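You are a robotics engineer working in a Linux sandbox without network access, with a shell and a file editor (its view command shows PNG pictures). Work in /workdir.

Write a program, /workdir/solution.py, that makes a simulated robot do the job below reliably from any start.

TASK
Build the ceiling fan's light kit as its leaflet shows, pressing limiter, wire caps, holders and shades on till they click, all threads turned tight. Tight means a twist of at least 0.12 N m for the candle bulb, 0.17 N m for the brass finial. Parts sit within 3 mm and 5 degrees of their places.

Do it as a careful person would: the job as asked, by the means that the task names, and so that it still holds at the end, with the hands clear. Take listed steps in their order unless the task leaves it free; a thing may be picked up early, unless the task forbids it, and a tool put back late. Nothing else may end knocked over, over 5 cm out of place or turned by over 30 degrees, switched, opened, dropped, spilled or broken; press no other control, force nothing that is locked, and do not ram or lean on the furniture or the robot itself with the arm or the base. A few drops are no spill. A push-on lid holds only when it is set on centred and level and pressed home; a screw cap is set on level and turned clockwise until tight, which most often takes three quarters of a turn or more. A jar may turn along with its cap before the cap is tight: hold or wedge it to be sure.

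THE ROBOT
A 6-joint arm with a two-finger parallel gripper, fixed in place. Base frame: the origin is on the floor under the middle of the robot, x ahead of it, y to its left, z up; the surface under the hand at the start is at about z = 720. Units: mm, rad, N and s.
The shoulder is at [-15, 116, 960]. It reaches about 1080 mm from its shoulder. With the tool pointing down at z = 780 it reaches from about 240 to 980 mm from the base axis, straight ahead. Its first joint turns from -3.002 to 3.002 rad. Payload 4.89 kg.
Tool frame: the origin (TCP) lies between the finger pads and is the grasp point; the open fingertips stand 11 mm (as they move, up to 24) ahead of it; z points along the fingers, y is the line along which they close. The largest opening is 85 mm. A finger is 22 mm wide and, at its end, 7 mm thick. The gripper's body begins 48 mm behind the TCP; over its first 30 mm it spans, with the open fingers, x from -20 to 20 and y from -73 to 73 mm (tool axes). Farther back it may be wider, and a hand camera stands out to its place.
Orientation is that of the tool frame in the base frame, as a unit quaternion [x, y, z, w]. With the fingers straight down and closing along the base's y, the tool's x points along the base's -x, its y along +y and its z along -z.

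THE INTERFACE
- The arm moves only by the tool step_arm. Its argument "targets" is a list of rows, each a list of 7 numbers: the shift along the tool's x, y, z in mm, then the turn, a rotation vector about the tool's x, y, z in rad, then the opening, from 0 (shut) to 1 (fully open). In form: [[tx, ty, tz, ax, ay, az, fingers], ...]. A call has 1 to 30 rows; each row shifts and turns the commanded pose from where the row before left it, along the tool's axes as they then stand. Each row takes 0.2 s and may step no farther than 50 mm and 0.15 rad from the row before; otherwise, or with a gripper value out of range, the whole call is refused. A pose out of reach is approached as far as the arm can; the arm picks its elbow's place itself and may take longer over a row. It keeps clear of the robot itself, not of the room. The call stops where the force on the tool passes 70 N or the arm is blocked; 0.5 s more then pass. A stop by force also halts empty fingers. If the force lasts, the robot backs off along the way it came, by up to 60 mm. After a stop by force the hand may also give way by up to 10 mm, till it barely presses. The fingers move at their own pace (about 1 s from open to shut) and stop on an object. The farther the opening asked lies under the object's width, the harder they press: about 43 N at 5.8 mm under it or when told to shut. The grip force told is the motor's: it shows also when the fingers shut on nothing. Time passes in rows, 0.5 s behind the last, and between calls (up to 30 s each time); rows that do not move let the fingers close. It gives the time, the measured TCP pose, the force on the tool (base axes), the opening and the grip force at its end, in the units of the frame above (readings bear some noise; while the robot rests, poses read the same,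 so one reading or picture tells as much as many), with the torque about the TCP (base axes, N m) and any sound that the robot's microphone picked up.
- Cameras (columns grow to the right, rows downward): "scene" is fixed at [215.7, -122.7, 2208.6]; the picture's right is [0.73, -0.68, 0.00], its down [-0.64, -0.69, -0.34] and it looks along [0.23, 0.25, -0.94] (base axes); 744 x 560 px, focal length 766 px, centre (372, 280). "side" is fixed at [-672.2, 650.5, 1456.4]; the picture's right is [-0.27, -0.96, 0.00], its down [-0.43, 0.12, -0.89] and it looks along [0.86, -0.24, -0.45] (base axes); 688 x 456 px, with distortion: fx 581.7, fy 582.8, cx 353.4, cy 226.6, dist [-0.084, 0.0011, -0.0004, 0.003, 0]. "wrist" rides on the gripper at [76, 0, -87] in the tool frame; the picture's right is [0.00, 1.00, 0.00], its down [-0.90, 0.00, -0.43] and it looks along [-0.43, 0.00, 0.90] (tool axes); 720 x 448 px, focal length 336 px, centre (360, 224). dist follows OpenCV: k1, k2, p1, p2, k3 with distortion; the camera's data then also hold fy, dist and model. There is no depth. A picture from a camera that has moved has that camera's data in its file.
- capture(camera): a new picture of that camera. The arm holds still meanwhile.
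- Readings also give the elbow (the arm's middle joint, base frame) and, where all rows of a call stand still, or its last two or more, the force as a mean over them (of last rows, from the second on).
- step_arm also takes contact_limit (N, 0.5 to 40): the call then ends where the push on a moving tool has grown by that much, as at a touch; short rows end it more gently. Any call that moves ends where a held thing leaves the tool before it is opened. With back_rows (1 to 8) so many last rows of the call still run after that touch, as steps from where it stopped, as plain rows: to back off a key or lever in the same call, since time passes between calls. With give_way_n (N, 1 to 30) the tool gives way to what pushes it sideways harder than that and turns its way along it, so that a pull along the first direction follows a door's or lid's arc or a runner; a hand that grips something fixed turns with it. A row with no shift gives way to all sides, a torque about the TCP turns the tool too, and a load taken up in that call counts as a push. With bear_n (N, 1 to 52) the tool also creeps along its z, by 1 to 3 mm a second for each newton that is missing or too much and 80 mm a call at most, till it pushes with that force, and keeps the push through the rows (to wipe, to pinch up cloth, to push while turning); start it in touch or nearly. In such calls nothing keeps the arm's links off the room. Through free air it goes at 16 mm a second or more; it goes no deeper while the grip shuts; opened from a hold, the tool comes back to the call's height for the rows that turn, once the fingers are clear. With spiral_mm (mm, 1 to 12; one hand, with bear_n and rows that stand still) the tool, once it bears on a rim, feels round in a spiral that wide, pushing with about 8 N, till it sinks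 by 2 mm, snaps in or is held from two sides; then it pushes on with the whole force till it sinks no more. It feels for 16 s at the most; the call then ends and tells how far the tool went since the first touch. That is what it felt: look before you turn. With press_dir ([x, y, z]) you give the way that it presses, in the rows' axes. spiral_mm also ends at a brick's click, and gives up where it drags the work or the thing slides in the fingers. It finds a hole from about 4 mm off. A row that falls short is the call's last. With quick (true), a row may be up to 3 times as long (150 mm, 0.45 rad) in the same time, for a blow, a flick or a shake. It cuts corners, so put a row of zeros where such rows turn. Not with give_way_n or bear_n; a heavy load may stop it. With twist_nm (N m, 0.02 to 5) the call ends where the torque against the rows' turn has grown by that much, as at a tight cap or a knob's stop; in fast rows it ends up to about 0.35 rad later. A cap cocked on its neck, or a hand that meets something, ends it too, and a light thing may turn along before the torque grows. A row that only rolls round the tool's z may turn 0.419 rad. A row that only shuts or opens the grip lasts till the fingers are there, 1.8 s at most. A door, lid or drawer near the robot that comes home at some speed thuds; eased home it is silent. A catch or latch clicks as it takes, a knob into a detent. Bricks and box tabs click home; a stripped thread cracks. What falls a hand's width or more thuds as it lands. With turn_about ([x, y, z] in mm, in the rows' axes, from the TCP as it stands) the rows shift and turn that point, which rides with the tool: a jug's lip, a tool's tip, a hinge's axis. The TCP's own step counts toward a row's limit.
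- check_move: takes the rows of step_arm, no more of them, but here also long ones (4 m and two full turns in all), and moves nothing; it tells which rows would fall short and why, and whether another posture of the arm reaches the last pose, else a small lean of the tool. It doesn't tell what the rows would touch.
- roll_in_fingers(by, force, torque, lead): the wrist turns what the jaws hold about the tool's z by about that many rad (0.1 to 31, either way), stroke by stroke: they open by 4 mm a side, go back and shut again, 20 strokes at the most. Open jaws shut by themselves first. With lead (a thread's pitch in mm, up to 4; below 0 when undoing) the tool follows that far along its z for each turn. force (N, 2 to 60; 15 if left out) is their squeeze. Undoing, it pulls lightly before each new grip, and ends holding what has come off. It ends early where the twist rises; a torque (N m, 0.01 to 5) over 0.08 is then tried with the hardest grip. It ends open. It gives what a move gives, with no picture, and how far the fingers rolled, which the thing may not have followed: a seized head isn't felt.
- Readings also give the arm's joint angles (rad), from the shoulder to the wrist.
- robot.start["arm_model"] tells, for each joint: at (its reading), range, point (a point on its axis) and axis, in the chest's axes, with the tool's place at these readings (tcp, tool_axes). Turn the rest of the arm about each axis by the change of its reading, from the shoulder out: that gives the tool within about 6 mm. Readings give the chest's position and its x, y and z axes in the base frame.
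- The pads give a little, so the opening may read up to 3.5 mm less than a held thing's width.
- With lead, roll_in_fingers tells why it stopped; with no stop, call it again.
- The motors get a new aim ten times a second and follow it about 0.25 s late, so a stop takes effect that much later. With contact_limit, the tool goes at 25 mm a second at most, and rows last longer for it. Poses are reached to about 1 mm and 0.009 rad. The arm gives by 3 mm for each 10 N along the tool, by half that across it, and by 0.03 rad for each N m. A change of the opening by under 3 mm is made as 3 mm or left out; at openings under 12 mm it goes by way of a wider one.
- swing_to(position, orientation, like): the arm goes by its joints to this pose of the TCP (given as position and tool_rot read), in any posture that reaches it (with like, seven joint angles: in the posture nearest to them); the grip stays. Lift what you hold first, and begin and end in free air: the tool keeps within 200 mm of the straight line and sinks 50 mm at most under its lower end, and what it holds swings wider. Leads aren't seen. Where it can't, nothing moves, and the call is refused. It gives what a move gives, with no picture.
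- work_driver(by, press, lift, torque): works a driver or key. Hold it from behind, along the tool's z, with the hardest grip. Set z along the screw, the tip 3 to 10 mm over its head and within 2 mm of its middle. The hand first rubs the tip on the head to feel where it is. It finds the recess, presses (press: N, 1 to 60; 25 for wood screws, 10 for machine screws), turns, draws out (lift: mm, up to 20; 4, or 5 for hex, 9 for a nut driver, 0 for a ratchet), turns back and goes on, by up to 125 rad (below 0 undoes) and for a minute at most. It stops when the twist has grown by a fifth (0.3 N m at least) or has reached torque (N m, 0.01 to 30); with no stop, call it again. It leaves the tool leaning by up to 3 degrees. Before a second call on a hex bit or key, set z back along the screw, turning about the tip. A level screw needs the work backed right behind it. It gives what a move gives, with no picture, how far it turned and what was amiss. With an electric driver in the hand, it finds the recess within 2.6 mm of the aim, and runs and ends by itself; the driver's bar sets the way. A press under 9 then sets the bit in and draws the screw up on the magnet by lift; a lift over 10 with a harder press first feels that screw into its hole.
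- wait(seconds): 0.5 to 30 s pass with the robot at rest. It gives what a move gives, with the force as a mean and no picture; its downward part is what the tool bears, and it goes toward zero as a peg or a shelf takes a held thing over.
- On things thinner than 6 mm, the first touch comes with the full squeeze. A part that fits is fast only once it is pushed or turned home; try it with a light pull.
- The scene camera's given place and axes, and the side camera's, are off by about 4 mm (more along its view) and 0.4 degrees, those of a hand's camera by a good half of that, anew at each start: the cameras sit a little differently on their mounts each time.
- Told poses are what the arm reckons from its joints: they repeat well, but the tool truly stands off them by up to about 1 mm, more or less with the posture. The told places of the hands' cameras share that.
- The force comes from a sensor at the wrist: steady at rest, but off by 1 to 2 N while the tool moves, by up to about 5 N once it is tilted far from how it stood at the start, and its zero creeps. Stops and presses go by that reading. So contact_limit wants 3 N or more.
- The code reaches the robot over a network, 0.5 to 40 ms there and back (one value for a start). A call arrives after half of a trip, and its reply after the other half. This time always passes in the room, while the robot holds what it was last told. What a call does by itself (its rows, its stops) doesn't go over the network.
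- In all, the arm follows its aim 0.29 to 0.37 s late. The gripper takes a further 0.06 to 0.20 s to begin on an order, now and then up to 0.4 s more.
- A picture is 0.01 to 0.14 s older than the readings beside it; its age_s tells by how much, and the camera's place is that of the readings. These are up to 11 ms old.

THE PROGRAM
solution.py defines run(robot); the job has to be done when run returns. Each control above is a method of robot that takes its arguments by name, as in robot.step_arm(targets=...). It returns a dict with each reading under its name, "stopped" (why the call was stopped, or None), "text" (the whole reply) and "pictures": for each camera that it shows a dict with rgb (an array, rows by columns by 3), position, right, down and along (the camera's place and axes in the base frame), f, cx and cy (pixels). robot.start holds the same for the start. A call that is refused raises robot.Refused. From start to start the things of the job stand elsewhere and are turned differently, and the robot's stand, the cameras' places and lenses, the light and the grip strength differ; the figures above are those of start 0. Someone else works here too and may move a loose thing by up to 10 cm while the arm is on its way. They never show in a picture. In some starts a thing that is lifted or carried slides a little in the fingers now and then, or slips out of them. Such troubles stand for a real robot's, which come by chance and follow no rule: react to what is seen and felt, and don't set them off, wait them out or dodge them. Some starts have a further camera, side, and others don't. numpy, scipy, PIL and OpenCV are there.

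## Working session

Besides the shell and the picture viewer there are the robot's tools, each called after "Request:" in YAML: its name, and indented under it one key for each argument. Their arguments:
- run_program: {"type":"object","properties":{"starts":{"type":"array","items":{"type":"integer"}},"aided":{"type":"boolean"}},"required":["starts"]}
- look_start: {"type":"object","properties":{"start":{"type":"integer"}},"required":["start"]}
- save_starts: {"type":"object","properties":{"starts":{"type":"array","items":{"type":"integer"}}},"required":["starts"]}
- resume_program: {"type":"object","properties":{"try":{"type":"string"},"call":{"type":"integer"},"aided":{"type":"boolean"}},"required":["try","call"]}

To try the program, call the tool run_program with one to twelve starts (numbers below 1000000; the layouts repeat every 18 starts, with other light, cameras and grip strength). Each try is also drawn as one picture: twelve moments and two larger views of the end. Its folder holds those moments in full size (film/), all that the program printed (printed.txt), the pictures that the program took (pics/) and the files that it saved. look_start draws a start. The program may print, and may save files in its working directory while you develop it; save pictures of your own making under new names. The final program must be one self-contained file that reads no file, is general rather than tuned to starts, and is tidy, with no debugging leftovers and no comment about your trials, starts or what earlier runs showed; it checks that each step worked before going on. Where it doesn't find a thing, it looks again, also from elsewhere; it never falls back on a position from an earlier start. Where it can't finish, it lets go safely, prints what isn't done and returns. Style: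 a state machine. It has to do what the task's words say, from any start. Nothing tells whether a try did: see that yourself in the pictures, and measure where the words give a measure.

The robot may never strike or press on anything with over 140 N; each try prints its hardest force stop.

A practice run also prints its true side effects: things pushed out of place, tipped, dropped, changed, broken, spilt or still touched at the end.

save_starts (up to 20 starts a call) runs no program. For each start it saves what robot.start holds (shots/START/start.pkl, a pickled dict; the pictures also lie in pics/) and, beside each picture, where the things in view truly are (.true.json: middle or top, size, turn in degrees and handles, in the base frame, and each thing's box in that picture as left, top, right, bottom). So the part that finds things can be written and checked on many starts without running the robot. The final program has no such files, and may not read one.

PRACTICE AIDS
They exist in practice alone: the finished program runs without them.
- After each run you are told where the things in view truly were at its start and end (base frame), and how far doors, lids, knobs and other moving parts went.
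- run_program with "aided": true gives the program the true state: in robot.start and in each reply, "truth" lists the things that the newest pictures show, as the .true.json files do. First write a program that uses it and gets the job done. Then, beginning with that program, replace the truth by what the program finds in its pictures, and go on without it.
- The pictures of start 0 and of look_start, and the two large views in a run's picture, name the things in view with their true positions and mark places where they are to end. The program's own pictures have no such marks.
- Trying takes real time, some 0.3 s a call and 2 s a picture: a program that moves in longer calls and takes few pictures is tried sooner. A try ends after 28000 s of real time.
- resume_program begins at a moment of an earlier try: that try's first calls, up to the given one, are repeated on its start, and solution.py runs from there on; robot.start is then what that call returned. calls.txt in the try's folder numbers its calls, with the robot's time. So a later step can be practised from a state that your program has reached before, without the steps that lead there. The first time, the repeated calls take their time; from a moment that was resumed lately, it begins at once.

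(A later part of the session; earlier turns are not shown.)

```bash
cd /workdir; cat src/70_job.py
```

```text
# --------------------------------------------------------------------------------------- state machine

MOST_SETBACKS, MOST_PLANS = 8, 25


@dataclass(eq=False)
class Seat:
    """One step of the leaflet: a part of this kind at this place on the fitter."""
    kind: Kind
    place: np.ndarray
    part: Thing = None
    slant: np.ndarray = field(default_factory=lambda: np.zeros(3))
    fixed: bool = False
    done: bool = False
    clicks: int = 0
    plans: int = 0
    misses: int = 0
    pushes: int = 0
    setbacks: int = 0

    @property
    def askew(self):
        """Whether the part has to be pushed level before it can be pressed on."""
        return isinstance(self.kind.fixing, Snap) and self.kind.fixing.rim and norm(self.slant) > 5 * DEG


class Job(Operator):
    """The states of the job. Each does one step and returns the next state."""

    def __init__(self, robot):
        super().__init__(robot)
        self.seats = []
        self.seat = Seat(FITTER, np.zeros(3))
        self.part = self.goal = self.seat_pose = None
        self.jams = 0

    def run(self):
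        state = self.survey
        while state:
            try:
                state = state()
            except (Setback, self.robot.Refused) as trouble:
                print(f"{self.seat.kind.name}: {trouble}")
                self.seat.setbacks += 1
                state = self.recover if self.seat.setbacks <= MOST_SETBACKS + 3 else self.report

    # ---- finding things

    def scan(self, shift):
        """Takes pictures all over the part of the table that the arm reaches."""
        table, views = self.world.table, []
        for row, depth in enumerate((110 + shift, 370 + shift)):
            for along in np.arange(-2, 3)[::(-1) ** row] * 240 + shift:
                target = apply(table.pose, np.array([along, depth - table.half[1], 0]))
                angles = [(tilt * DEG, bearing(-target) + shift / 150) for tilt in (13, 20, 27, 34, 41, 48)]
                if self.go_to_look(target, 440, angles):
                    views.append(self.picture())
        return views

    def circle_fitter(self):
        """Takes close pictures of the fitter from all sides."""
        target, front, views = self.world.fitter.place[:3, 3] + UP * 75, bearing(-self.world.table.pose[:3, 1]), []
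        for azimuth, tilt in ((0, 40), (-70, 20), (-130, 38), (-170, 15), (130, 15), (80, 40), (0, 5)):
            angles = [(share * tilt * DEG, front + (azimuth + turn) * DEG) for share in (1, 0.6) for turn in (0, 20, -20)]
            if any(self.go_to_look(target, distance, angles) for distance in (260, 300, 350)):
                views.append(self.picture())
        return views

    def survey(self):
        """Finds the fitter, calibrates the wrist camera on it, and then finds all else."""
        world, table = self.world, self.world.table
        world.things = []
        views = self.scan(shift=40 * self.seat.setbacks % 130)
        self.calibration.table_tint = table.tint(views)
        world.search((LEAFLET, FITTER), [Patches(view, table) for view in views], most_views=1)
        if world.missing(FITTER):
            raise Setback("it is not to be seen")
        close = self.circle_fitter()
        if len(close) < 4:
            raise Setback("it cannot be seen from enough sides")
        table.pose[2, 3] = calibrate(close, FITTER.pieces, world.fitter.place)[2, 3]
        world.things = []
        world.search(SEARCH_ORDER, [Patches(view, table) for view in views + close])
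        if world.missing(FITTER):
            raise Setback("it is no longer where it was seen")
        fitter = world.fitter.place
        self.seats = [Seat(kind, place) for kind in BUILD_ORDER
                      for place in sorted(kind.mount.places, key=lambda place: -norm(apply(fitter, place)[:2]))]
        return self.search

    def search(self):
        """Looks for lost things round their last places, and for what is still missing all over the table."""
        world = self.world
        for thing in [thing for thing in world.things if thing.lost]:
            self.look_round(thing)
        world.upset |= {kind for kind in SEARCH_ORDER if world.missing(kind) > 0}
        for shift in (0, 110):
            if any(world.missing(kind) > 0 for kind in (FITTER, self.seat.kind)) or not self.seat.plans \
                    and any(world.missing(kind) > 0 for kind in SEARCH_ORDER):
                world.search_again(SEARCH_ORDER, [world.review(view) for view in self.scan(shift)])
        if world.fitter.lost:
            raise Setback("the fitter is not to be seen")
        world.things = [thing for thing in world.things if not thing.lost]
        if not (world.held or self.seat.part or world.all(self.seat.kind)):
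            self.seat.setbacks += MOST_SETBACKS // 2
            raise Setback("it is not to be seen")
        return self.carry if world.held else self.choose

    def look_round(self, thing):
        """Looks from several sides at the place where a lost thing was last."""
        patches = []
        for turn, tilt in ((0, 13), (80, 22), (-80, 22), (0, 40), (150, 15), (-110, 35), (110, 35)):
            angles = [((tilt + more) * DEG, bearing(-thing.middle) + turn * DEG) for more in (0, 10, 20, 30)]
            if thing.lost and self.go_to_look(thing.place[:3, 3], 430, angles):
                patches.append(self.look())
                if thing.lost and self.fell_on_seat(thing, patches[-1]):
                    return
                self.world.search_again([thing.kind], patches)

    def fell_on_seat(self, thing, patch):
        """Finds out whether a part that slipped out of the fingers has fallen onto its seat; if so, it is left there."""
        seat, fitter = self.seat, self.world.fitter
        if thing is not self.dropped or thing.kind is not seat.kind or seat.part or fitter.lost:
            return False
        fit, screens = self.fit_on_seat(patch.view, Thing(seat.kind, frame()))
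        if fit.score < SURE_SCORE or not self.on_seat(fit) \
                or patch.share(seat.kind.colour, placed(seat.kind.pieces, fit.pose), screens) < LEAST_SHARE:
            return False
        seat.part, seat.fixed = Thing(seat.kind, frame()), not seat.kind.fixing
        self.note_part(fit)
        fitter.parts.append(seat.part)
        self.world.things.remove(thing)
        return True

    # ---- moving parts

    def choose(self):
        """Decides on the next step, and on the part and the grasp for it."""
        if all(seat.done for seat in self.seats):
            return self.inspect
        self.seat = seat = next(seat for seat in self.seats if not seat.done)
        if seat.plans >= MOST_PLANS:
            return self.give_up
        if not seat.plans:
            seat.clicks = self.arm.clicks
        seat.plans += 1
        if seat.part and not self.world.fitter.lost:
            if seat.fixed:
                return self.check
            return self.screw if isinstance(seat.kind.fixing, Thread) else self.level if seat.askew else self.snap
        if any(thing.lost for thing in self.world.things) or not self.world.all(seat.kind):
            return self.search
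        self.part, self.grasp, self.goal = next_move(self.world, self.arm.aim, seat.kind, seat.place)
        return self.fetch

    def fetch(self):
        """Comes down to the part in two stages, looking at it before each, and takes it."""
        part, grasp, rest = self.part, self.grasp, self.part.rest
        planned = self.planner().pick_pose(part, grasp)
        lead_in = -planned[:3, 2] * LEAD_IN
        self.travel(self.planner().hover(shifted(planned, lead_in)))
        for close in (False, True):
            if close:
                self.arm.grip(grasp.opening)
                self.creep(shifted(self.planner().pick_pose(part, grasp), lead_in))
            self.look(part)
            tool = self.planner().pick_pose(part, grasp)
            change = difference(planned, tool)
            if part.lost or part.rest is not rest or norm(change[:3]) > 12 or norm(change[3:]) > 0.3 \
                    or self.planner(part).room_to_take(tool, grasp, part.kind) < -1:
                self.withdraw()
                return self.choose
        if grasp.push is not None:
            self.push_out(part, grasp)
            return self.choose
        self.take(part, grasp)
        self.jams = 0
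        return self.carry

    def carry(self):
        """Brings the part over its seat, and on down to just above it."""
        kind, mount = self.seat.kind, self.seat.kind.mount
        self.seat_pose = self.planner().seating(kind, self.grasp, self.seat.place) if self.goal == "seat" else None
        if self.seat_pose is None:
            return self.park
        planned = self.over_seat()
        self.travel(self.planner().hover(planned, self.load))
        self.look_at_fitter()
        self.check_way_to_seat(planned)
        self.travel(self.planner().hover(self.over_seat(), self.load))
        self.creep(self.over_seat())
        return self.insert

    def over_seat(self):
        """The pose of the tool with the part just clear over its seat."""
        return shifted(self.world.fitter.place @ self.seat_pose @ self.grasp.tool, UP * self.seat.kind.mount.clear)

    def check_way_to_seat(self, planned):
        kind, over, rise = self.seat.kind, self.over_seat(), UP * self.seat.kind.mount.clear
        if norm(difference(planned, over)[:3]) > 25 \
                or self.planner().access(shifted(over, -rise), self.grasp, kind, rise) < -2:
            raise Setback("the way to the seat is not as planned")

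    def park(self):
        """Puts the part down at a free place."""
        part, handy = self.world.held, self.goal != "aside"
        parking = self.planner().parking(part, self.grasp, handy) or self.planner().parking(part, self.grasp, False)
        if not parking:
            raise Setback("there is no place to put the part down")
        new, turn = parking
        self.travel(self.planner().hover(shifted(new.pose @ turn @ self.grasp.tool, UP * LIFT), self.load))
        self.look()
        tool = new.pose @ turn @ self.grasp.tool
        if self.planner().access(tool, self.grasp, part.kind) < -2 \
                or distances(self.planner().pieces, apply(new.pose, part.kind.outline), 10).min() < 8:
            raise Setback("the place to put the part down is no longer free")
        self.creep(shifted(tool, UP * 12))
        if self.feel(shifted(tool, -UP * 2)) > 9:
            raise Setback("the part met something on its way down")
        self.world.things.append(new)
        self.release()
        return self.choose

    def insert(self):
        """Lines the part up with its seat by sight, and lowers it until it rests there."""
        seat, mount, fitter = self.seat, self.seat.kind.mount, self.world.fitter
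        for _ in range(3):
            planned = self.arm.aim
            self.look_at_fitter()
            self.check_way_to_seat(planned)
            change = difference(planned, self.over_seat())
            self.run_through(between(planned, self.over_seat(), 5, 0.05))
            if norm(change[:3]) < 1.5 and norm(change[3:]) < 0.03:
                break
        at_rest = shifted(self.over_seat(), -UP * mount.clear)
        if not self.lower(at_rest, mount):
            self.jams += 1
            self.goal = "seat" if self.jams < 3 else "handy"
            raise Setback("it does not go into its seat")
        if isinstance(seat.kind.fixing, Snap) and seat.kind.fixing.held:
            clicked = self.press(seat.clicks, at_rest[2, 3] - (mount.rest - mount.home) - 3)
            if not clicked and seat.kind is LIMITER and LIMITER in self.world.upset:
                return self.turn_over
        seat.part, seat.fixed = Thing(seat.kind, self.seat_pose), not seat.kind.fixing or self.arm.clicks > seat.clicks
        fitter.parts.append(seat.part)
        self.release()
        return self.choose

    def turn_over(self):
        """Takes a limiter that has tumbled and does not click to be upside down, and out of its seat again."""
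        part = self.world.held
        part.rest, self.goal = LIMITER.falls[-1], "handy"
        self.grasp = self.taken = Grasp(inverse(part.rest) @ self.grasp.tool, self.grasp.width)
        self.withdraw()
        return self.park

    # ---- fastening

    def come_over(self, point, opening, closed, spare=0.0):
        """Brings the upright hand over the part on its seat. Returns the pose that puts the fingertips at this point,
        which is given from the part's foot along the fitter's axes."""
        def tool():
            return fitter.place @ shifted(on_part, seat.part.place[:3, 3])

        seat, fitter = self.seat, self.world.fitter
        planned = self.planner(seat.part).from_above(apply(fitter.place, seat.part.place[:3, 3] + point), opening, closed, spare)
        on_part = shifted(inverse(fitter.place) @ planned, -seat.part.place[:3, 3])
        if seat.misses:
            self.look_from_aside()
            self.find_part()
            self.travel(self.planner().hover(planned))
            self.look_at_fitter()
        else:
            self.travel(self.planner().hover(planned))
            self.find_part()
        if norm(difference(planned, tool())[:2]) > 15:
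            raise Setback("the fitter is not where it was")
        top = max(seat.kind.height + 30 * norm(seat.slant), seat.kind.mount.entry - seat.part.place[2, 3])
        above = UP * (top - point[2] + 12)
        self.arm.grip(opening)
        self.creep(shifted(tool(), above))
        self.look_at_fitter()
        self.arm.go(shifted(tool(), above))
        return tool()

    def fit_on_seat(self, view, part):
        """The best fit of the part on its seat, and the pieces that may hide it there."""
        def best_fit(tilts):
            guesses = [fitter.place @ frame(seat.place + UP * z, spin(tilt) @ part.place[:3, :3])
                       for z in np.arange(mount.home, mount.rest + mount.binds, 3.5) for tilt in tilts]
            return max((fit_pose([view], seat.kind.pieces, guess, ON_SEAT, screens) for guess in guesses), key=score_of)

        seat, fitter, mount = self.seat, self.world.fitter, self.seat.kind.mount
        screens = self.world.screens(fitter) + fitter.without(part).pieces
        fit, may_hang = best_fit([np.zeros(3)]), seat.kind is HOLDER and not seat.fixed
        if may_hang or fit.score < (LEAST_SCORE if seat.fixed else SURE_SCORE):
            askew = best_fit([heading(turn) * tilt * DEG for turn in all_round(8) for tilt in (8, 16)])
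            fit = askew if askew.score > fit.score + (0 if may_hang else 0.1) else fit
        return fit, screens

    def on_seat(self, fit):
        foot = apply(inverse(self.world.fitter.place), fit.pose[:3, 3])
        return fit.score > LEAST_SCORE and fit.count >= 12 and norm((foot - self.seat.place)[:2]) < 4

    def note_part(self, fit):
        """Notes how high the part stands on its seat, and how it leans. Returns its pose on the fitter."""
        seat, pose = self.seat, inverse(self.world.fitter.place) @ fit.pose
        seat.part.place = frame(seat.place + UP * pose[2, 3], seat.part.place[:3, :3])
        seat.slant, seat.misses = pose[:3, 2] * (1, 1, 0), 0
        return pose

    def find_part(self):
        """Makes sure that the part is on its seat. Returns its pose on the fitter."""
        seat = self.seat
        fit = self.fit_on_seat(self.look_at_fitter().view, seat.part)[0]
        if self.on_seat(fit):
            return self.note_part(fit)
        if fit.count < 12:
            raise Setback("its seat is hidden")
        seat.misses += 1
        if seat.misses < 3:
            raise Setback("it is not to be seen on its seat")
        self.world.fitter.parts.remove(seat.part)
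        seat.part, seat.slant, seat.misses = None, np.zeros(3), 0
        raise Setback("it is not on its seat")

    def look_from_aside(self):
        """Takes the camera to where it sees the part on its seat at a slant, each time from another side."""
        target = apply(self.world.fitter.place, self.seat.part.middle)
        azimuth = bearing(-target) + ((self.seat.setbacks + 1) % 3 - 1) * 55 * DEG
        self.go_to_look(target, 280, [(tilt * DEG, azimuth) for tilt in (38, 28, 18, 8)])

    def snap(self):
        """Presses the part on with the fingertips until it clicks."""
        seat, snap = self.seat, self.seat.kind.fixing
        tool = self.come_over(unit(seat.place) * snap.aside + UP * snap.top, snap.opening, snap.opening)
        if seat.askew:
            self.withdraw()
            return self.choose
        if self.feel(shifted(tool, -UP * 5)) > 10 + seat.kind.height - snap.top:
            raise Setback("it stands too high to be pressed on")
        seat.fixed = self.press(seat.clicks, tool[2, 3] - (seat.part.place[2, 3] - seat.kind.mount.home) - 14)
        self.leave(UP * LIFT * 1.4)
        if not seat.fixed:
            raise Setback("it did not click")
        return self.check

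    def level(self):
        """Pushes down the high side of a part that hangs askew."""
        seat, rim, slant = self.seat, self.seat.kind.fixing.rim, self.seat.slant
        tool = self.come_over(UP * seat.kind.height - unit(slant) * rim, 0, 0)
        if seat.askew and slant @ seat.slant > 0:
            self.feel(tool)
            height, push = self.arm.pose[2, 3], min(1.5 * rim * norm(seat.slant) + 2.5 * seat.pushes, 17)
            self.move(between(self.arm.aim, shifted(self.arm.pose, -UP * push), 2), rest=3)
            self.ease_off()
            seat.pushes = seat.pushes + 1 if self.arm.pose[2, 3] > height - 2 else 0
        self.leave(UP * LIFT)
        seat.fixed = self.arm.clicks > seat.clicks
        self.arm.grip(FULL_OPENING)
        self.find_part()
        return self.choose

    def screw(self):
        """Screws the part on and turns it tight."""
        kind, thread = self.seat.kind, self.seat.kind.fixing
        tool = self.come_over(UP * thread.tips, kind.grip.width + PLAY + 3, kind.grip.width, spare=2.0)
        if self.feel(tool, step=2.5) > 3:
            raise Setback("the fingers met something on their way round it")
        travel = kind.mount.rest - kind.mount.home
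        self.seat.fixed = self.run_in(thread, travel / thread.pitch + 2.5) and self.tighten(thread)
        self.arm.grip(kind.grip.width + PLAY + 3)
        self.leave(UP * LIFT)
        if not self.seat.fixed:
            raise Setback("it is not tight")
        return self.check

    def check(self):
        """Looks whether the part sits at its place."""
        seat = self.seat
        home = seat.place + UP * seat.kind.mount.home
        target = apply(self.world.fitter.place, seat.part.middle)
        if seat.setbacks or norm((self.arm.pose[:3, 3] - target)[:2]) > 40:
            self.look_from_aside()
        self.arm.grip(FULL_OPENING)
        pose = self.find_part()
        if norm(pose[:3, 3] - home) > 3.5 or angle_between(pose[:3, 2], UP) > 5 * DEG:
            seat.fixed = not seat.kind.fixing
            raise Setback("it does not sit at its place")
        seat.part.place, seat.done = frame(home, seat.part.place[:3, :3]), True
        return self.choose

    # ---- trouble and the end

    def withdraw(self):
        """Backs off to where the hand can travel."""
        if self.planner().rise_needed(self.arm.aim, self.load) > 0:
            self.leave(UP * LIFT * 2 if self.world.held else -self.arm.aim[:3, 2] * LEAD_IN)

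    def recover(self):
        if self.part in self.world.things:
            self.part.failed, self.part = self.part.failed + (self.grasp.tool,), None
        self.withdraw()
        if self.seat.setbacks > MOST_SETBACKS:
            return self.give_up
        if not self.seats:
            return self.survey
        if self.world.held:
            return self.search if self.world.fitter.lost else self.carry
        return self.choose

    def give_up(self):
        if self.world.held:
            self.goal = "aside"
            self.park()
        return self.report

    def inspect(self):
        """Leaves the hand clear above the finished kit."""
        target = self.world.fitter.place[:3, 3] + UP * 120
        self.go_to_look(target, 380, [(tilt * DEG, bearing(-target)) for tilt in (25, 13)])
        self.look(self.world.fitter)
        return self.report

    def report(self):
        undone = [seat.kind.name for seat in self.seats if not seat.done] if self.seats else ["all of the kit"]
        print("Not done: " + ", ".join(undone) if undone else "The light kit is built.")


def run(robot):
    Job(robot).run()
```

```bash
cd /workdir; cat src/60_operator.py
```

```text
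# -------------------------------------------------------------------------------------------- operator

GRIPPED = (0.3, 0.3, 0.3, 0.008, 0.005, 0.015)
SLID = (0.3, 0.5, 3, 0.03, 0.005, 0.015)
SWUNG = (1, 0.3, 3, 0.01, 0.04, 0.03)
PINCHED = (3, 1.5, 3, 0.06, 0.08, 0.05)
ON_SEAT = (0.5, 0.5, 2, 0.03, 0.03, 0.1)
PRESS_FORCES = (24, 32, 39, 45, 50)
SEAT_SEARCH = ((0, 0), (2.6, 0), (-2.6, 0), (5.2, 0), (-5.2, 0), (0, 1.8), (0, -1.8))


class Operator:
    """Looks, moves, and handles parts; every move is checked, and raises a Setback if it did not work."""

    def __init__(self, robot):
        self.robot, self.arm, self.calibration = robot, Arm(robot), Calibration()
        self.calibration.note(self.arm.pose, robot.start["pictures"]["wrist"])
        self.world = World(Table(View(robot.start["pictures"]["scene"])))
        self.grasp = self.taken = self.dropped = None

    def planner(self, *without):
        return Planner(self.world, self.arm.aim, *without)

    @property
    def load(self):
        return self.grasp.load(self.world.held.kind) if self.world.held else ()

    # ---- looking

    def picture(self):
        picture = self.robot.capture(camera="wrist")["pictures"]["wrist"]
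        self.calibration.note(self.arm.pose, picture)
        view = View(picture, self.calibration, self.arm.opening)
        if self.world.held:
            self.measure_grasp(view)
            view.hand += placed(self.world.held.kind.pieces, view.tool @ inverse(self.grasp.tool))
        return view

    def look(self, wanted=None):
        return self.world.review(self.picture(), wanted)

    def look_at_fitter(self):
        patch = self.look(self.world.fitter)
        if self.world.fitter.lost:
            raise Setback("the fitter is not where it was")
        return patch

    def measure_grasp(self, view):
        """Finds how the part sits between the fingers: as it was taken, unless the picture shows that it has slid.
        The camera cannot tell whether a part that it sees from the side has swung."""
        part, tool = self.world.held, view.tool
        pieces = placed(part.kind.pieces, inverse(self.taken.tool))
        down = unit(-tool[2, :3] * (1, 0, 1))
        along = tool[:3, :3] @ axes(down, np.cross(EY, down))
        pads = placed(finger_model(self.arm.opening - 2.5), tool)
        firm, loose = (PINCHED, PINCHED) if part.kind is SHADE else (GRIPPED, SWUNG if part.upright else SLID)
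        still = fit_pose([view], pieces, tool, firm, pads, (3, 2, 1.5, 1.5), along)
        starts = [tool @ frame(down * slide, spin(EY * swing))
                  for slide in (0, 4, 8) for swing in ((0, -0.15, 0.15) if part.upright else (0,))]
        slid = max((fit_pose([view], pieces, start, loose, pads, along=along) for start in starts), key=score_of)
        points = self.taken.load(part.kind)
        pixels = norm(view.project(apply(slid.pose, points)) - view.project(apply(tool, points))).mean()
        moved = pixels > (2.4 if part.kind in (LIMITER, CAP) else 4)
        best = slid if moved and slid.score > max(still.score + 0.15, 0.45) and slid.count > 20 else still
        if best.score > LEAST_SCORE:
            self.grasp = Grasp(self.taken.tool @ inverse(best.pose) @ tool, self.taken.width)
        if best is slid:
            self.taken = self.grasp

    def go_to_look(self, target, distance, angles):
        """Takes the camera to where it sees the target; tells whether it can get to such a place."""
        tool = self.planner().lookout(target, distance, angles, self.calibration.mount, self.load)
        return tool is not None and self.try_travel(tool)

    # ---- moving

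    def move(self, poses, rest=0, **options):
        """Follows the poses, and tells whether they were cut short by a touch."""
        stopped = self.arm.follow(poses, rest, **options)
        if self.world.held:
            if stopped:
                self.arm.follow([], rest=3)
            if self.arm.opening < max(self.grasp.width - 6, self.grasp.width / 3):
                self.give_up_load()
                raise Setback("the part slipped out of the fingers")
        return bool(stopped)

    def give_up_load(self):
        part = self.dropped = self.world.held
        self.world.held = None
        part.place, part.floor, part.lost = self.world.table.level(self.arm.pose), 0.0, True
        self.world.things.append(part)
        self.world.upset.add(part.kind)

    def run_through(self, poses, rest=1):
        def astray():
            return norm(difference(self.arm.pose, poses[-1])[:3]) > 4

        stopped = poses and self.move(poses, rest)
        if poses and not stopped and astray():
            stopped = self.move(between(self.arm.aim, poses[-1], 10), rest=3)
        if poses and (stopped or astray()):
            raise Setback("the arm did not get where it was sent")

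    def try_travel(self, goal):
        """Goes to the goal over all that is in the way; tells whether there is a path to it."""
        if not self.world.held:
            self.arm.width = FULL_OPENING
        path = self.planner().path(goal, self.grasp.width if self.world.held else FULL_OPENING, self.load)
        self.run_through(path)
        return path is not None

    def travel(self, goal):
        if not self.try_travel(goal):
            raise Setback("no free path was found")

    def creep(self, goal):
        """Goes straight to the goal, feeling for anything in the way."""
        if self.move(between(self.arm.aim, goal, 10, 0.05), rest=1, contact_limit=6):
            raise Setback("something is in the way of the hand")

    def feel(self, goal, step=1.5):
        """Goes slowly towards the goal until it touches. Returns how far short of it the tool stays."""
        way = unit(goal[:3, 3] - self.arm.aim[:3, 3])
        slow = shifted(goal, -way * min(14, norm(difference(self.arm.aim, goal)[:3])))
        self.move(between(self.arm.aim, slow, 3) + between(slow, goal, step), contact_limit=4)
        return way @ (goal[:3, 3] - self.arm.pose[:3, 3])

    def leave(self, step):
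        """Goes by this step, and on up to where the hand can travel."""
        poses = self.planner().way_out(self.arm.aim, step, self.load)
        if self.move(poses, rest=1):
            self.run_through(self.planner().way_out(self.arm.aim, step / 4, self.load))

    def bear_down(self, force):
        """Pushes down with this force. Returns the pose that the tool comes to."""
        down = -self.arm.pose[2, :3]
        self.move([], rest=5, bear_n=force, press_dir=[float(value) for value in down])
        self.arm.aim = shifted(self.arm.pose, -UP * force * (0.15 + 0.15 * down[2] ** 2))
        return self.arm.pose

    def ease_off(self):
        """Stays where the tool is, but without pushing."""
        self.move(between(self.arm.aim, self.arm.pose, 5))

    # ---- handling

    def close_in(self, part, grasp):
        """Goes from just before the grasp to the grasp. Returns the pose that it aimed at."""
        tool = self.planner().pick_pose(part, grasp)
        self.arm.go(shifted(tool, -tool[:3, 2] * LEAD_IN))
        if self.feel(tool, step=2.5) > 3.5:
            raise Setback(f"the fingers met something over the {part.kind.name}")
        if self.arm.reading["stopped"]:
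            self.arm.go(shifted(self.arm.aim, UP * 1.2))
        return tool

    def push_out(self, part, grasp):
        step = self.close_in(part, grasp)[:3, :3] @ grasp.push
        self.feel(shifted(self.arm.aim, step))
        part.place, part.lost = shifted(part.place, step), True
        self.leave(UP * LIFT)

    def take(self, part, grasp):
        """Grips the part and lifts it."""
        tool = self.close_in(part, grasp)
        self.arm.grip(0)
        if not max(grasp.width - 4.5, grasp.width / 2) < self.arm.opening < grasp.width + 3:
            self.arm.grip(grasp.opening)
            raise Setback(f"the fingers did not close on the {part.kind.name}")
        miss = difference(np.eye(4), inverse(tool) @ self.arm.pose) * (1, 0, 1, 0, 1, 0)
        self.grasp = self.taken = Grasp(grasp.tool @ nudged(np.eye(4), miss), grasp.width)
        self.world.things.remove(part)
        self.world.held = part
        step = self.planner().first_step(tool, grasp, part.kind)
        self.leave(UP * LIFT if step is None else step)

    def sink(self, at_rest, mount):
        """Lowers the part until it is borne. Returns how far over this pose the tool then is."""
        for _ in range(3):
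            height = self.feel(shifted(at_rest, -UP * 7)) - 7
            if not mount.binds <= height < mount.entry - mount.rest + 4:
                break
            sunk = height - (self.bear_down(11)[2, 3] - at_rest[2, 3])
            self.ease_off()
            if sunk < 2.5:
                return height - sunk
        return height

    def lower(self, at_rest, mount):
        """Lowers the part into its seat, to this pose of the tool. Where it meets the rim, it is lifted and tried a
        little to the side. Tells whether it went in."""
        across, depth, rim = at_rest[:3, 1], mount.entry - mount.rest, 0.0
        for x, y in (shift for shift in SEAT_SEARCH if norm(shift) < mount.feels):
            goal = shifted(at_rest, np.cross(across, UP) * x + across * y)
            if x or y:
                self.run_through([shifted(self.arm.aim, UP * 4), shifted(goal, UP * (depth + 4))])
            height = self.sink(goal, mount)
            if height < max(mount.binds, rim - 0.85 * depth):
                return height > -5
            if abs(height - depth) > 4:
                break
            rim = max(rim, height)
        return False

    def release(self):
        self.world.held = None
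        self.arm.grip(self.grasp.opening)
        self.leave(-self.arm.aim[:3, 2] * LEAD_IN)

    def press(self, clicks, lowest):
        """Pushes down harder and harder until there have been more than so many clicks, but not on below this height
        of the tool. Tells whether there were."""
        for force in PRESS_FORCES:
            if self.arm.clicks <= clicks and self.arm.pose[2, 3] > lowest:
                self.bear_down(force)
        self.ease_off()
        return self.arm.clicks > clicks

    def run_in(self, thread, turns):
        """Screws the part between the fingers on until it bears, and tells whether it did within so many turns."""
        left, rolled = 2 * np.pi * turns, np.inf
        while min(left, rolled) > 0.5:
            reading = self.robot.roll_in_fingers(by=min(left, 4 * np.pi), force=15, torque=0.08, lead=thread.pitch)
            self.arm.take(reading, True)
            self.arm.width = self.arm.opening
            if "twist" in (reading["stopped"] or ""):
                return True
            rolled = abs(reading["fingers rolled"])
            left -= rolled
        return False

    def tighten(self, thread):
        """Turns on in small steps until the twist is well over what is asked, and tells whether it got there. The hand
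        bears down meanwhile, so that the fitter does not turn along."""
        zero, twists = self.robot.wait(seconds=0.5)["wrist_torque"][2], [0.0]
        self.arm.grip(0)
        self.bear_down(15)
        for _ in range(22):
            self.move([self.arm.aim @ yawed(0.03)])
            twists.append((self.arm.reading["wrist_torque"][2] - zero) / thread.torque)
            if min(twists[-2:]) > 1.45 or min(twists[-5:]) > 1.25 or sum(twist > 1 for twist in twists) > 11:
                break
        self.ease_off()
        return sorted(twists)[-2] > 1.15
```

```bash
cd /workdir; cat src/50_planner.py
```

```text
# --------------------------------------------------------------------------------------------- planner

AMPLE = 6.0
PLAY, TIGHT_PLAY = 11.0, 5.0
BITE, MOST_LEAN = 9.0, 60 * DEG
LEAD_IN, LIFT = 35.0, 25.0
MOVED_BY = 100.0


@dataclass(eq=False)
class Grasp:
    """The pose of the tool in the frame of a part, and the part's width between the pads. A tight grasp makes do with
    little room. With a push, which is a step along the tool's axes, the shut fingers only push the part."""
    tool: np.ndarray
    width: float
    cost: float = 0.0
    tight: bool = False
    push: np.ndarray = None

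    @property
    def opening(self):
        return self.width and self.width + (TIGHT_PLAY if self.tight else PLAY)

    def load(self, kind):
        """Points all over the part, in the tool frame."""
        return apply(inverse(self.tool), kind.outline)


def pointing_down(azimuth, lean=0.0, roll=0.0):
    """The tool with its camera towards the azimuth, leaning so that the camera rises, and rolled sideways."""
    return spin(heading(azimuth) * roll) @ axes(-UP, heading(azimuth)) @ spin(EY * lean)


def rim_grasps():
    """Pinches of a shade's wall, one finger inside and one outside."""
    for azimuth, side in itertools.product(all_round(24), (-1, 1)):
        rotation = pointing_down(azimuth - side * np.pi / 2, roll=-side * 24 * DEG)
        tips = heading(azimuth) * 39 + UP * SHADE.grip.place
        yield Grasp(frame(tips - rotation[:, 2] * tip_ahead(SHADE.grip.width), rotation), SHADE.grip.width)


def lowest_corner(tool, width):
    """The height of the lowest corner of the fingertips, as they open round a part of this width."""
    return tool[2] @ (0, 0, tip_ahead(width), 1) - np.abs(tool[2, :2]) @ (11, (width + PLAY) / 2 + 7)


def tool_round(rest, width, place, rotation, bite=BITE, aside=0.0):
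    """The tool round this place on the axis of a part in this rest."""
    return frame(apply(rest, UP * place) + rotation @ (aside, 0, bite - tip_ahead(width)), rotation)


def grasp_at(thing, width, place, rotation, cost, bite=BITE, aside=0.0):
    """The grasp round this place on the part's axis, raised as far as the table asks; None if that loses the part."""
    tool = tool_round(thing.rest, width, place, rotation, bite, aside)
    rise = max(thing.kind.grip.floor - lowest_corner(tool, width), 0)
    across, _, deep = (aside, 0, bite) + rise * rotation[2]
    if abs(rotation[2, 1]) > 0.01 and rise > bite - 3.5 or (aside or bite < BITE) and (abs(across) > 9 or deep < 2):
        return None
    return Grasp(inverse(thing.rest) @ shifted(tool, UP * rise), width, cost)


def final_grasps(thing):
    """Ways to take a part at which it can go to its seat."""
    grip = thing.kind.grip
    if thing.kind is SHADE:
        return list(rim_grasps())
    if thing.upright:
        return [grasp_at(thing, grip.width, grip.place, pointing_down(azimuth), 0) for azimuth in thing.kind.turns]
    return [grasp_at(thing, grip.width, grip.place, pointing_down(np.pi, lean * DEG), rank)
            for rank, lean in enumerate(grip.leans)]


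def clears(pieces, tool, width):
    """Whether the open hand can come to this pose, and leave it, without touching the part that it is to hold."""
    near = shifted(tool, -tool[:3, 2] * LEAD_IN)
    poses = between(near, tool, 18) + [shifted(near, UP * rise) for rise in (0, 30, 60)]
    points = np.concatenate([apply(pose, hand_skin(round(width + PLAY))[0]) for pose in poses])
    return distances(pieces, points, 2).min() >= 2


def turning_grasps(thing, rests):
    """Ways to take a fallen part so that it can be put down in one of these rests, of which the first is the best."""
    def off_table(tool, width):
        return shifted(tool, UP * max(2 - lowest_corner(tool, width), 0))

    holds, leans = thing.kind.grip.holds, np.arange(-48, 57, 8) * DEG
    if thing.kind in (COVER, SHADE):
        yield from final_grasps(Thing(thing.kind, thing.place))
    for (rank, rest), (width, place, angle), way, lean in itertools.product(enumerate(rests), holds, (0, 180), leans):
        put = off_table(tool_round(rest, width, place, pointing_down((angle + way) * DEG, lean)), width)
        for turn in thing.kind.turns:
            pick = thing.rest @ yawed(turn) @ inverse(rest) @ put
            if abs(pick[2, 1]) < 0.01 and pick[2, 2] < -np.cos(MOST_LEAN) \
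                    and clears(thing.model, pick, width) and clears(placed(thing.kind.pieces, rest), put, width):
                cost = 14 * rank + 4 * (pick[2, 0] ** 2 + put[2, 0] ** 2 - pick[2, 0]) + abs(place - holds[0][1])
                yield Grasp(inverse(thing.rest) @ off_table(pick, width), width, cost)


def landings(thing, grasp):
    """The rests in which a part so grasped can be put down, the best first, each with the turn about its axis."""
    for rest in thing.better_rests:
        turn = min(map(yawed, thing.kind.turns), key=lambda turn: (rest @ turn @ grasp.tool)[2, 2])
        tool = rest @ turn @ grasp.tool
        if tool[2, 2] < -np.cos(MOST_LEAN + 0.1) and lowest_corner(tool, grasp.width) > 0 \
                and clears(placed(thing.kind.pieces, rest), tool, grasp.width):
            yield rest, turn
    yield thing.rest, np.eye(4)


def shifting_grasps(thing, bite=BITE, aside=0.0):
    """Ways to take a part so as to put it down elsewhere."""
    grip, leans = thing.kind.grip, np.array([0, 14, -14, 27, -27, 39, 50]) * DEG
    if thing.better_rests:
        return list(turning_grasps(thing, thing.better_rests + (thing.rest,)))
    if thing.kind is SHADE:
        return list(rim_grasps())
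    if not thing.kind.round:
        widths = 2 * thing.kind.pieces[0].shape.half
        ways = [(widths[1 - k % 2], grip.place, azimuth + skew * DEG, 0, abs(skew))
                for k, azimuth in enumerate(all_round(4)) for skew in (0, 12, -12)]
    elif thing.upright:
        ways = [(grip.width, grip.place, azimuth, 0, 0) for azimuth in all_round(24)]
    else:
        ways = [(width, place, azimuth, roll * DEG, 1.5 * rank) for rank, (width, place, angle) in enumerate(grip.holds)
                for azimuth in all_round(2) + angle * DEG for roll in ([0] if angle else np.arange(-42, 43, 10.5))]
    return list(filter(None, (
        grasp_at(thing, width, place, pointing_down(azimuth, lean, roll), cost + 7 * abs(lean) + 12 * abs(roll), bite, aside)
        for width, place, azimuth, roll, cost in ways for lean in leans)))


def tight_grasps(thing):
    """Ways to take a part that is hemmed in: also with the edges or the very tips of the pads."""
    if thing.kind is SHADE:
        return []
    return [replace(grasp, cost=(grasp.cost + abs(aside) + BITE - bite) / 3, tight=True)
            for bite in (BITE, 3.5) for aside in (0, 7, -7) for grasp in shifting_grasps(thing, bite, aside)]


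def pushes(thing, step):
    """Ways to push a part by this step, which is given in the frame of its place."""
    way, outline, fingers = unit(step), skin(thing.model, thing.kind.height / 6), finger_model(0)
    middle, backs = apply(thing.rest, thing.kind.middle), np.arange(-3, 70)
    for azimuth, lean, aside, low in itertools.product(
            all_round(8), (0, 25, 45, 60), (0, 7, -7, 13, -13), (2.5, 1.3 * middle[2])):
        rotation = pointing_down(bearing(way) + azimuth, lean * DEG)
        corner = middle * (1, 1, 0) + np.cross(UP, way) * aside + UP * low
        tool = frame(corner - rotation @ (-11 * bool(lean), 0, tip_ahead(0)), rotation)
        points = apply(inverse(tool), outline + backs[:, None, None] * way)
        clear = (distances(fingers, points.reshape(-1, 3), 1) >= 1).reshape(len(backs), -1).all(1)
        if clear.any() and not clear[0]:
            tool = inverse(thing.rest) @ shifted(tool, -way * backs[clear.argmax()])
            yield Grasp(tool, 0, lean / 30 + abs(aside) / 4 + low / 5, True, step @ rotation)


class Planner:
    """Finds poses and paths at which the hand and the arm keep clear of the things as they are now known."""

    def __init__(self, world, start, *without):
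        self.world, self.table, self.start = world, world.table, start
        self.joints = solve_arm([start])[0][0]
        self.pieces = [piece for thing in world.things if thing not in without for piece in thing.without(*without).pieces]
        self.zones = [] if world.all(LEAFLET) else [(self.table.pose[:2, 3], np.inf, self.table.height + 275)]
        for thing in world.things:
            if thing.kind is not LEAFLET:
                box = np.concatenate([corners(piece) for piece in thing.pieces])
                radius = norm(box[:, :2] - thing.place[:2, 3]).max()
                self.zones.append((thing.place[:2, 3], radius + MOVED_BY, box[:, 2].max() + 15))

    def room(self, tools, opening, load=(), tight=False):
        """By how much the hand, its load and the arm keep more than their margins at these poses, up to AMPLE."""
        tools = np.asarray(tools)
        _, possible, balls, radii = solve_arm(tools)
        if not possible.all():
            return -np.inf
        hand, margins = hand_skin(round(opening))
        grounded = np.concatenate([hand[:, 2] > tip_ahead(opening) - 25, np.ones(len(load)), np.zeros(len(radii))])
        margins = np.concatenate([margins * (0.4 if tight else 1), np.full(len(load), 4.0), radii + 12])
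        body = np.concatenate([hand, np.reshape(load, (-1, 3))])
        points = np.concatenate([body @ tools[:, :3, :3].transpose(0, 2, 1) + tools[:, None, :3, 3], balls], 1)
        x, y, z = np.moveaxis(apply(inverse(self.table.pose), points), 2, 0)
        bounds = np.minimum.reduce([self.table.half[0] + 30 - np.abs(x), self.table.half[1] - y, z + 50 * grounded])
        gaps = distances(self.pieces, points.reshape(-1, 3), np.minimum(bounds, margins + AMPLE).ravel())
        return (gaps.reshape(bounds.shape) - margins).min()

    def rise_needed(self, tool, load=()):
        """How far the hand and its load must rise to pass over all things, even over one moved meanwhile."""
        points = apply(tool, np.concatenate([hand_skin(FULL_OPENING)[0][::3], np.reshape(load, (-1, 3))]))
        heights = np.full(len(points), self.table.height + 50)
        for centre, radius, top in self.zones:
            heights[(norm(points[:, :2] - centre) < radius) & (heights < top)] = top
        return (heights - points[:, 2]).max()

    def hover(self, tool, load=()):
        """The pose over this one from which the hand can travel."""
        for pull in (0, 20, -20, 45, -45, 80):
            pose = shifted(tool, -pull * outward(tool))
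            pose = shifted(pose, UP * max(self.rise_needed(pose, load) + 3, 15))
            if solve_arm([pose])[1][0]:
                break
        return pose

    def way_out(self, tool, step, load=()):
        """From the tool's pose by this step, and on up to where the hand can travel."""
        near = shifted(tool, step)
        return between(tool, near, 12) + between(near, self.hover(near, load), 25)

    def access(self, tool, grasp, kind, step=UP * LIFT):
        """The room for the hand to take or leave a part here: empty it goes along its fingers, loaded by this step."""
        room = self.room([tool], grasp.opening, (), grasp.tight)
        if room >= 0:
            room = min(room, self.room(self.way_out(tool, -tool[:3, 2] * LEAD_IN), grasp.opening, (), grasp.tight))
        if room >= 0:
            room = min(room, self.room(self.way_out(tool, step, grasp.load(kind)), grasp.width, (), grasp.tight))
        return room

    def first_step(self, tool, grasp, kind):
        """How a part so taken gets out into the open: straight up, or first back from under something; or None."""
        load, back = grasp.load(kind), -unit(tool[:3, 2] * (1, 1, 0))
        showing = load[distances(self.pieces, apply(tool, load), 0) > -1.5]
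        for step in (UP * LIFT, back * 30 + UP * 5, back * 60 + UP * 5):
            points = np.concatenate([apply(pose, showing) for pose in self.way_out(tool, step, load)])
            if distances(self.pieces, points, 0).min() >= -1.5:
                return step
        return None

    def room_to_take(self, tool, grasp, kind):
        """The room for the hand to take a part at this pose, or to push it."""
        if self.room([tool], grasp.opening, (), grasp.tight) < -2:
            return -np.inf
        step = self.first_step(tool, grasp, kind) if grasp.push is None else tool[:3, :3] @ grasp.push
        return -np.inf if step is None else self.access(tool, grasp, kind, step)

    def effort(self, tools):
        """How awkward each pose is for the arm: far from its present joint angles or near to their limits."""
        joints, possible, _, _ = solve_arm(tools)
        slack = np.minimum(joints - JOINT_LOW, JOINT_HIGH - joints)
        effort = 0.4 * np.abs(joints - self.joints)[:, 3:].sum(1) + 8 * np.maximum(0.3 - slack, 0).sum(1)
        return np.where(possible, effort, np.inf)

    @staticmethod
    def ranked(costs, room_of, most=1, least_room=0.0):
        """The indices of those options that have room, the best first; room is looked at only as far as needed."""
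        merits = {}
        for index in np.argsort(costs, kind="stable"):
            if costs[index] == np.inf or sum(merit >= AMPLE - costs[index] for merit in merits.values()) >= most:
                break
            room = room_of(index)
            if room >= least_room:
                merits[index] = room - costs[index]
        return sorted(merits, key=merits.get, reverse=True)[:most]

    def pick_pose(self, thing, grasp):
        return self.table.level(thing.place, thing.floor) @ thing.rest @ grasp.tool

    def picks(self, thing, options, most, least_room=0.0):
        """The best of these grasps at which the thing can be taken; those like one that failed are the last choice."""
        if not options:
            return []
        tools = [self.pick_pose(thing, grasp) for grasp in options]
        costs = self.effort(tools) + [grasp.cost for grasp in options]
        for failed in thing.failed:
            costs += [6 * np.exp(-(norm(difference(failed, grasp.tool)[3:]) / 0.4) ** 2) for grasp in options]
        best = self.ranked(costs, lambda k: self.room_to_take(tools[k], options[k], thing.kind), most, least_room)
        return [options[k] for k in best]

    def seating(self, kind, grasp, place):
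        """The best pose, in the fitter's frame, in which a part so grasped can come to rest on its seat, or None.
        The camera is to face the hub."""
        fitter = self.world.fitter.place
        poses = [yawed(turn, place + UP * kind.mount.rest) for turn in kind.turns]
        tools = np.array([fitter @ pose @ grasp.tool for pose in poses])
        costs = self.effort(tools) - 1.5 * tools[:, :3, 0] @ unit(fitter[:3, :3] @ place)
        best = self.ranked(costs, lambda k: self.access(tools[k], grasp, kind, UP * kind.mount.clear))
        return poses[best[0]] if best else None

    def direct(self, thing, place, least_room):
        """A grasp at which the thing can go straight to its seat, or None."""
        grasps = [] if thing.better_rests else self.picks(thing, final_grasps(thing), 4, least_room)
        return next((grasp for grasp in grasps if self.seating(thing.kind, grasp, place) is not None), None)

    def free_places(self, point, distance):
        """Places on the table with room all round, within easy reach and about so far from this point."""
        spots = self.table.grid(30).reshape(-1, 3)
        reach = norm(spots[:, :2] - SHOULDER[:2])
        spots = spots[(self.table.inset(spots) > 65) & (reach > 400) & (reach < 850)]
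        gaps = np.min([distances(self.pieces, spots + UP * z, 110) for z in (10, 60, 100)], 0)
        merits = np.where(gaps > 50, gaps - 0.12 * np.abs(norm(spots - point) - distance), -np.inf)
        for _ in range(16):
            spot = spots[merits.argmax()]
            if merits.max() > -np.inf:
                yield spot
            merits[norm(spots - spot) < 55] = -np.inf

    def parking(self, thing, grasp, handy):
        """The thing where it can be put down at this grasp, and its turn about its axis there; or None. A handy place
        is one from which it can be taken to its seat; any other is to be well away from where it is."""
        def room_for(trial, tool):
            room = self.access(tool, grasp, thing.kind)
            if distances(self.pieces, apply(trial.pose, thing.kind.outline), 20).min() < 19:
                return -np.inf
            if room < 0 or not handy:
                return room
            onward = turning_grasps(trial, trial.better_rests) if trial.better_rests else final_grasps(trial)[:2]
            return room if self.picks(trial, list(onward), 1, 4) else -np.inf

        spots = list(self.free_places(thing.middle, 0 if handy else 350))
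        for (rest, turn), spot in itertools.product(list(landings(thing, grasp))[:1 if handy else None], spots):
            trials = [Thing(thing.kind, yawed(yaw, spot), rest) for yaw in all_round(16)]
            tools = [trial.pose @ turn @ grasp.tool for trial in trials]
            best = self.ranked(self.effort(tools), lambda k: room_for(trials[k], tools[k]), least_room=3)
            if best:
                return trials[best[0]], turn
        return None

    def shifting(self, thing, handy, options=shifting_grasps):
        """A grasp at which the thing can go to a better place, or None."""
        return next((grasp for grasp in self.picks(thing, options(thing), 3)
                     if self.parking(thing, replace(grasp, tight=False), handy)), None)

    def pushing(self, thing):
        """A way to push the thing out to where it has more room, if possible not off its floor; or None."""
        def openness(step):
            way = np.concatenate([outline + step * share for share in np.linspace(0.2, 1, 7)])
            if distances(self.pieces, way, 0).min() < -0.5 or self.table.inset(way).min() < 15:
                return -np.inf
            return distances(self.pieces, thing.middle + step + np.outer((10, 35, 60), UP), 60).mean()

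        outline = skin(thing.pieces, thing.kind.height / 6) + UP * 2.5
        steps = [heading(turn) * length for turn in all_round(16) for length in (10, 22, 45)]
        steps = [step for step in steps if openness(step) > openness(np.zeros(3)) + 3]
        steps.sort(key=lambda step: (not self.world.bears(shifted(thing.place, 1.2 * step), thing.floor), -openness(step)))
        return next((grasp for step in steps
                     for grasp in self.picks(thing, list(pushes(thing, step @ thing.place[:3, :3])), 1)), None)

    def from_above(self, point, opening, closed, spare=0.0):
        """The best upright pose with the fingertips at this point once they have closed, and this much of the
        wrist's roll to spare either way."""
        tools = [frame(point + UP * tip_ahead(closed), pointing_down(azimuth)) for azimuth in all_round(24)]
        rolls = solve_arm(tools)[0][:, 5]
        facing = np.array(tools)[:, :3, 0] @ unit((point - self.world.fitter.place[:3, 3]) * (1, 1, 0))
        costs = np.where(np.abs(rolls) < JOINT_HIGH[5] - spare, self.effort(tools) - facing, np.inf)
        room_of = functools.cache(lambda k: self.room([tools[k]] + self.way_out(tools[k], UP * LIFT), opening))
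        best = self.ranked(costs, room_of) or self.ranked(costs, room_of, least_room=-2.5)
        if not best:
            raise Setback("there is no room for the hand")
        return tools[best[0]]

    def lookout(self, target, distance, angles, mount, load):
        """The first free pose from which the camera sees the target at one of these angles (tilt, azimuth)."""
        for tilt, azimuth in angles:
            ray = -UP * np.cos(tilt) - heading(azimuth) * np.sin(tilt)
            camera = frame(target - ray * distance, axes(ray, np.cross(heading(azimuth), UP)) @ spin(-EX * 12 * DEG))
            tool = camera @ inverse(mount)
            if self.rise_needed(tool, load) < 0 and self.room([tool], FULL_OPENING, load) >= AMPLE - 0.1:
                return tool
        return None

    def path(self, goal, opening, load=()):
        """Poses from the start to the goal: evenly in the joints, and lifted over all that is in the way; or None."""
        change = solve_arm([goal])[0][0] - self.joints
        count = int(max(np.abs(change).max() / 0.08, norm(difference(self.start, goal)[:3]) / 25)) + 2
        shares = np.arange(1, count + 1) / count
        arc = [tool_at(self.joints + change * share) for share in shares]
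        bump = np.minimum(np.minimum(shares, 1 - shares) * 4, 1)
        for lift, pull in ((0, 0), (0, 60), (0, -60), (60, 30), (60, 120), (60, -120), (140, 80), (140, 200), (230, 200)):
            poses = [shifted(pose, (UP * lift - outward(pose) * pull) * share) for pose, share in zip(arc, bump)]
            rises = ndimage.maximum_filter1d([max(self.rise_needed(pose, load), 0) for pose in poses], 5)
            poses = [shifted(pose, (UP - outward(pose) * np.sign(pull) / 2) * rise)
                     for pose, rise in zip([self.start] + poses, [rises[0], *rises])]
            keys = [self.start] + poses + [goal]
            poses = [pose for a, b in zip(keys, keys[1:]) if norm(difference(a, b)) > 1e-3 for pose in between(a, b, 35)]
            if self.room(poses[1:] or [goal], opening, load) >= 0:
                return poses
        return None


def next_move(world, start, kind, place):
    """What to take next so that a part of this kind gets to this place on the fitter: the thing, the grasp, and where
    it goes ("seat", a "handy" place, or "aside" as it is in the way)."""
    parts = sorted((thing for thing in world.all(kind) if not thing.lost),
                   key=lambda thing: norm(thing.middle - world.fitter.middle))
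    for strict, goal in itertools.product((True, False), ("seat", "handy")):
        for part in parts:
            planner = Planner(world, start, part)
            grasp = planner.direct(part, place, 2.5 * strict) if goal == "seat" else planner.shifting(part, strict)
            if grasp:
                return part, grasp, goal
    for part in parts:
        others = [thing for thing in world.things if thing.kind.grip and thing is not part and not thing.lost]
        others = sorted(others, key=lambda thing: norm(thing.middle - part.middle))[:4]
        for count in range(1, len(others) + 1):
            if Planner(world, start, part, *others[:count]).shifting(part, False):
                for other in reversed(others[:count]):
                    grasp = Planner(world, start, other).shifting(other, False)
                    if grasp:
                        return other, grasp, "aside"
    for part in parts:
        planner = Planner(world, start, part)
        grasp = planner.shifting(part, False, tight_grasps) or planner.pushing(part)
        if grasp:
            return part, grasp, "handy"
    raise Setback(f"no {kind.name} can be taken")
```

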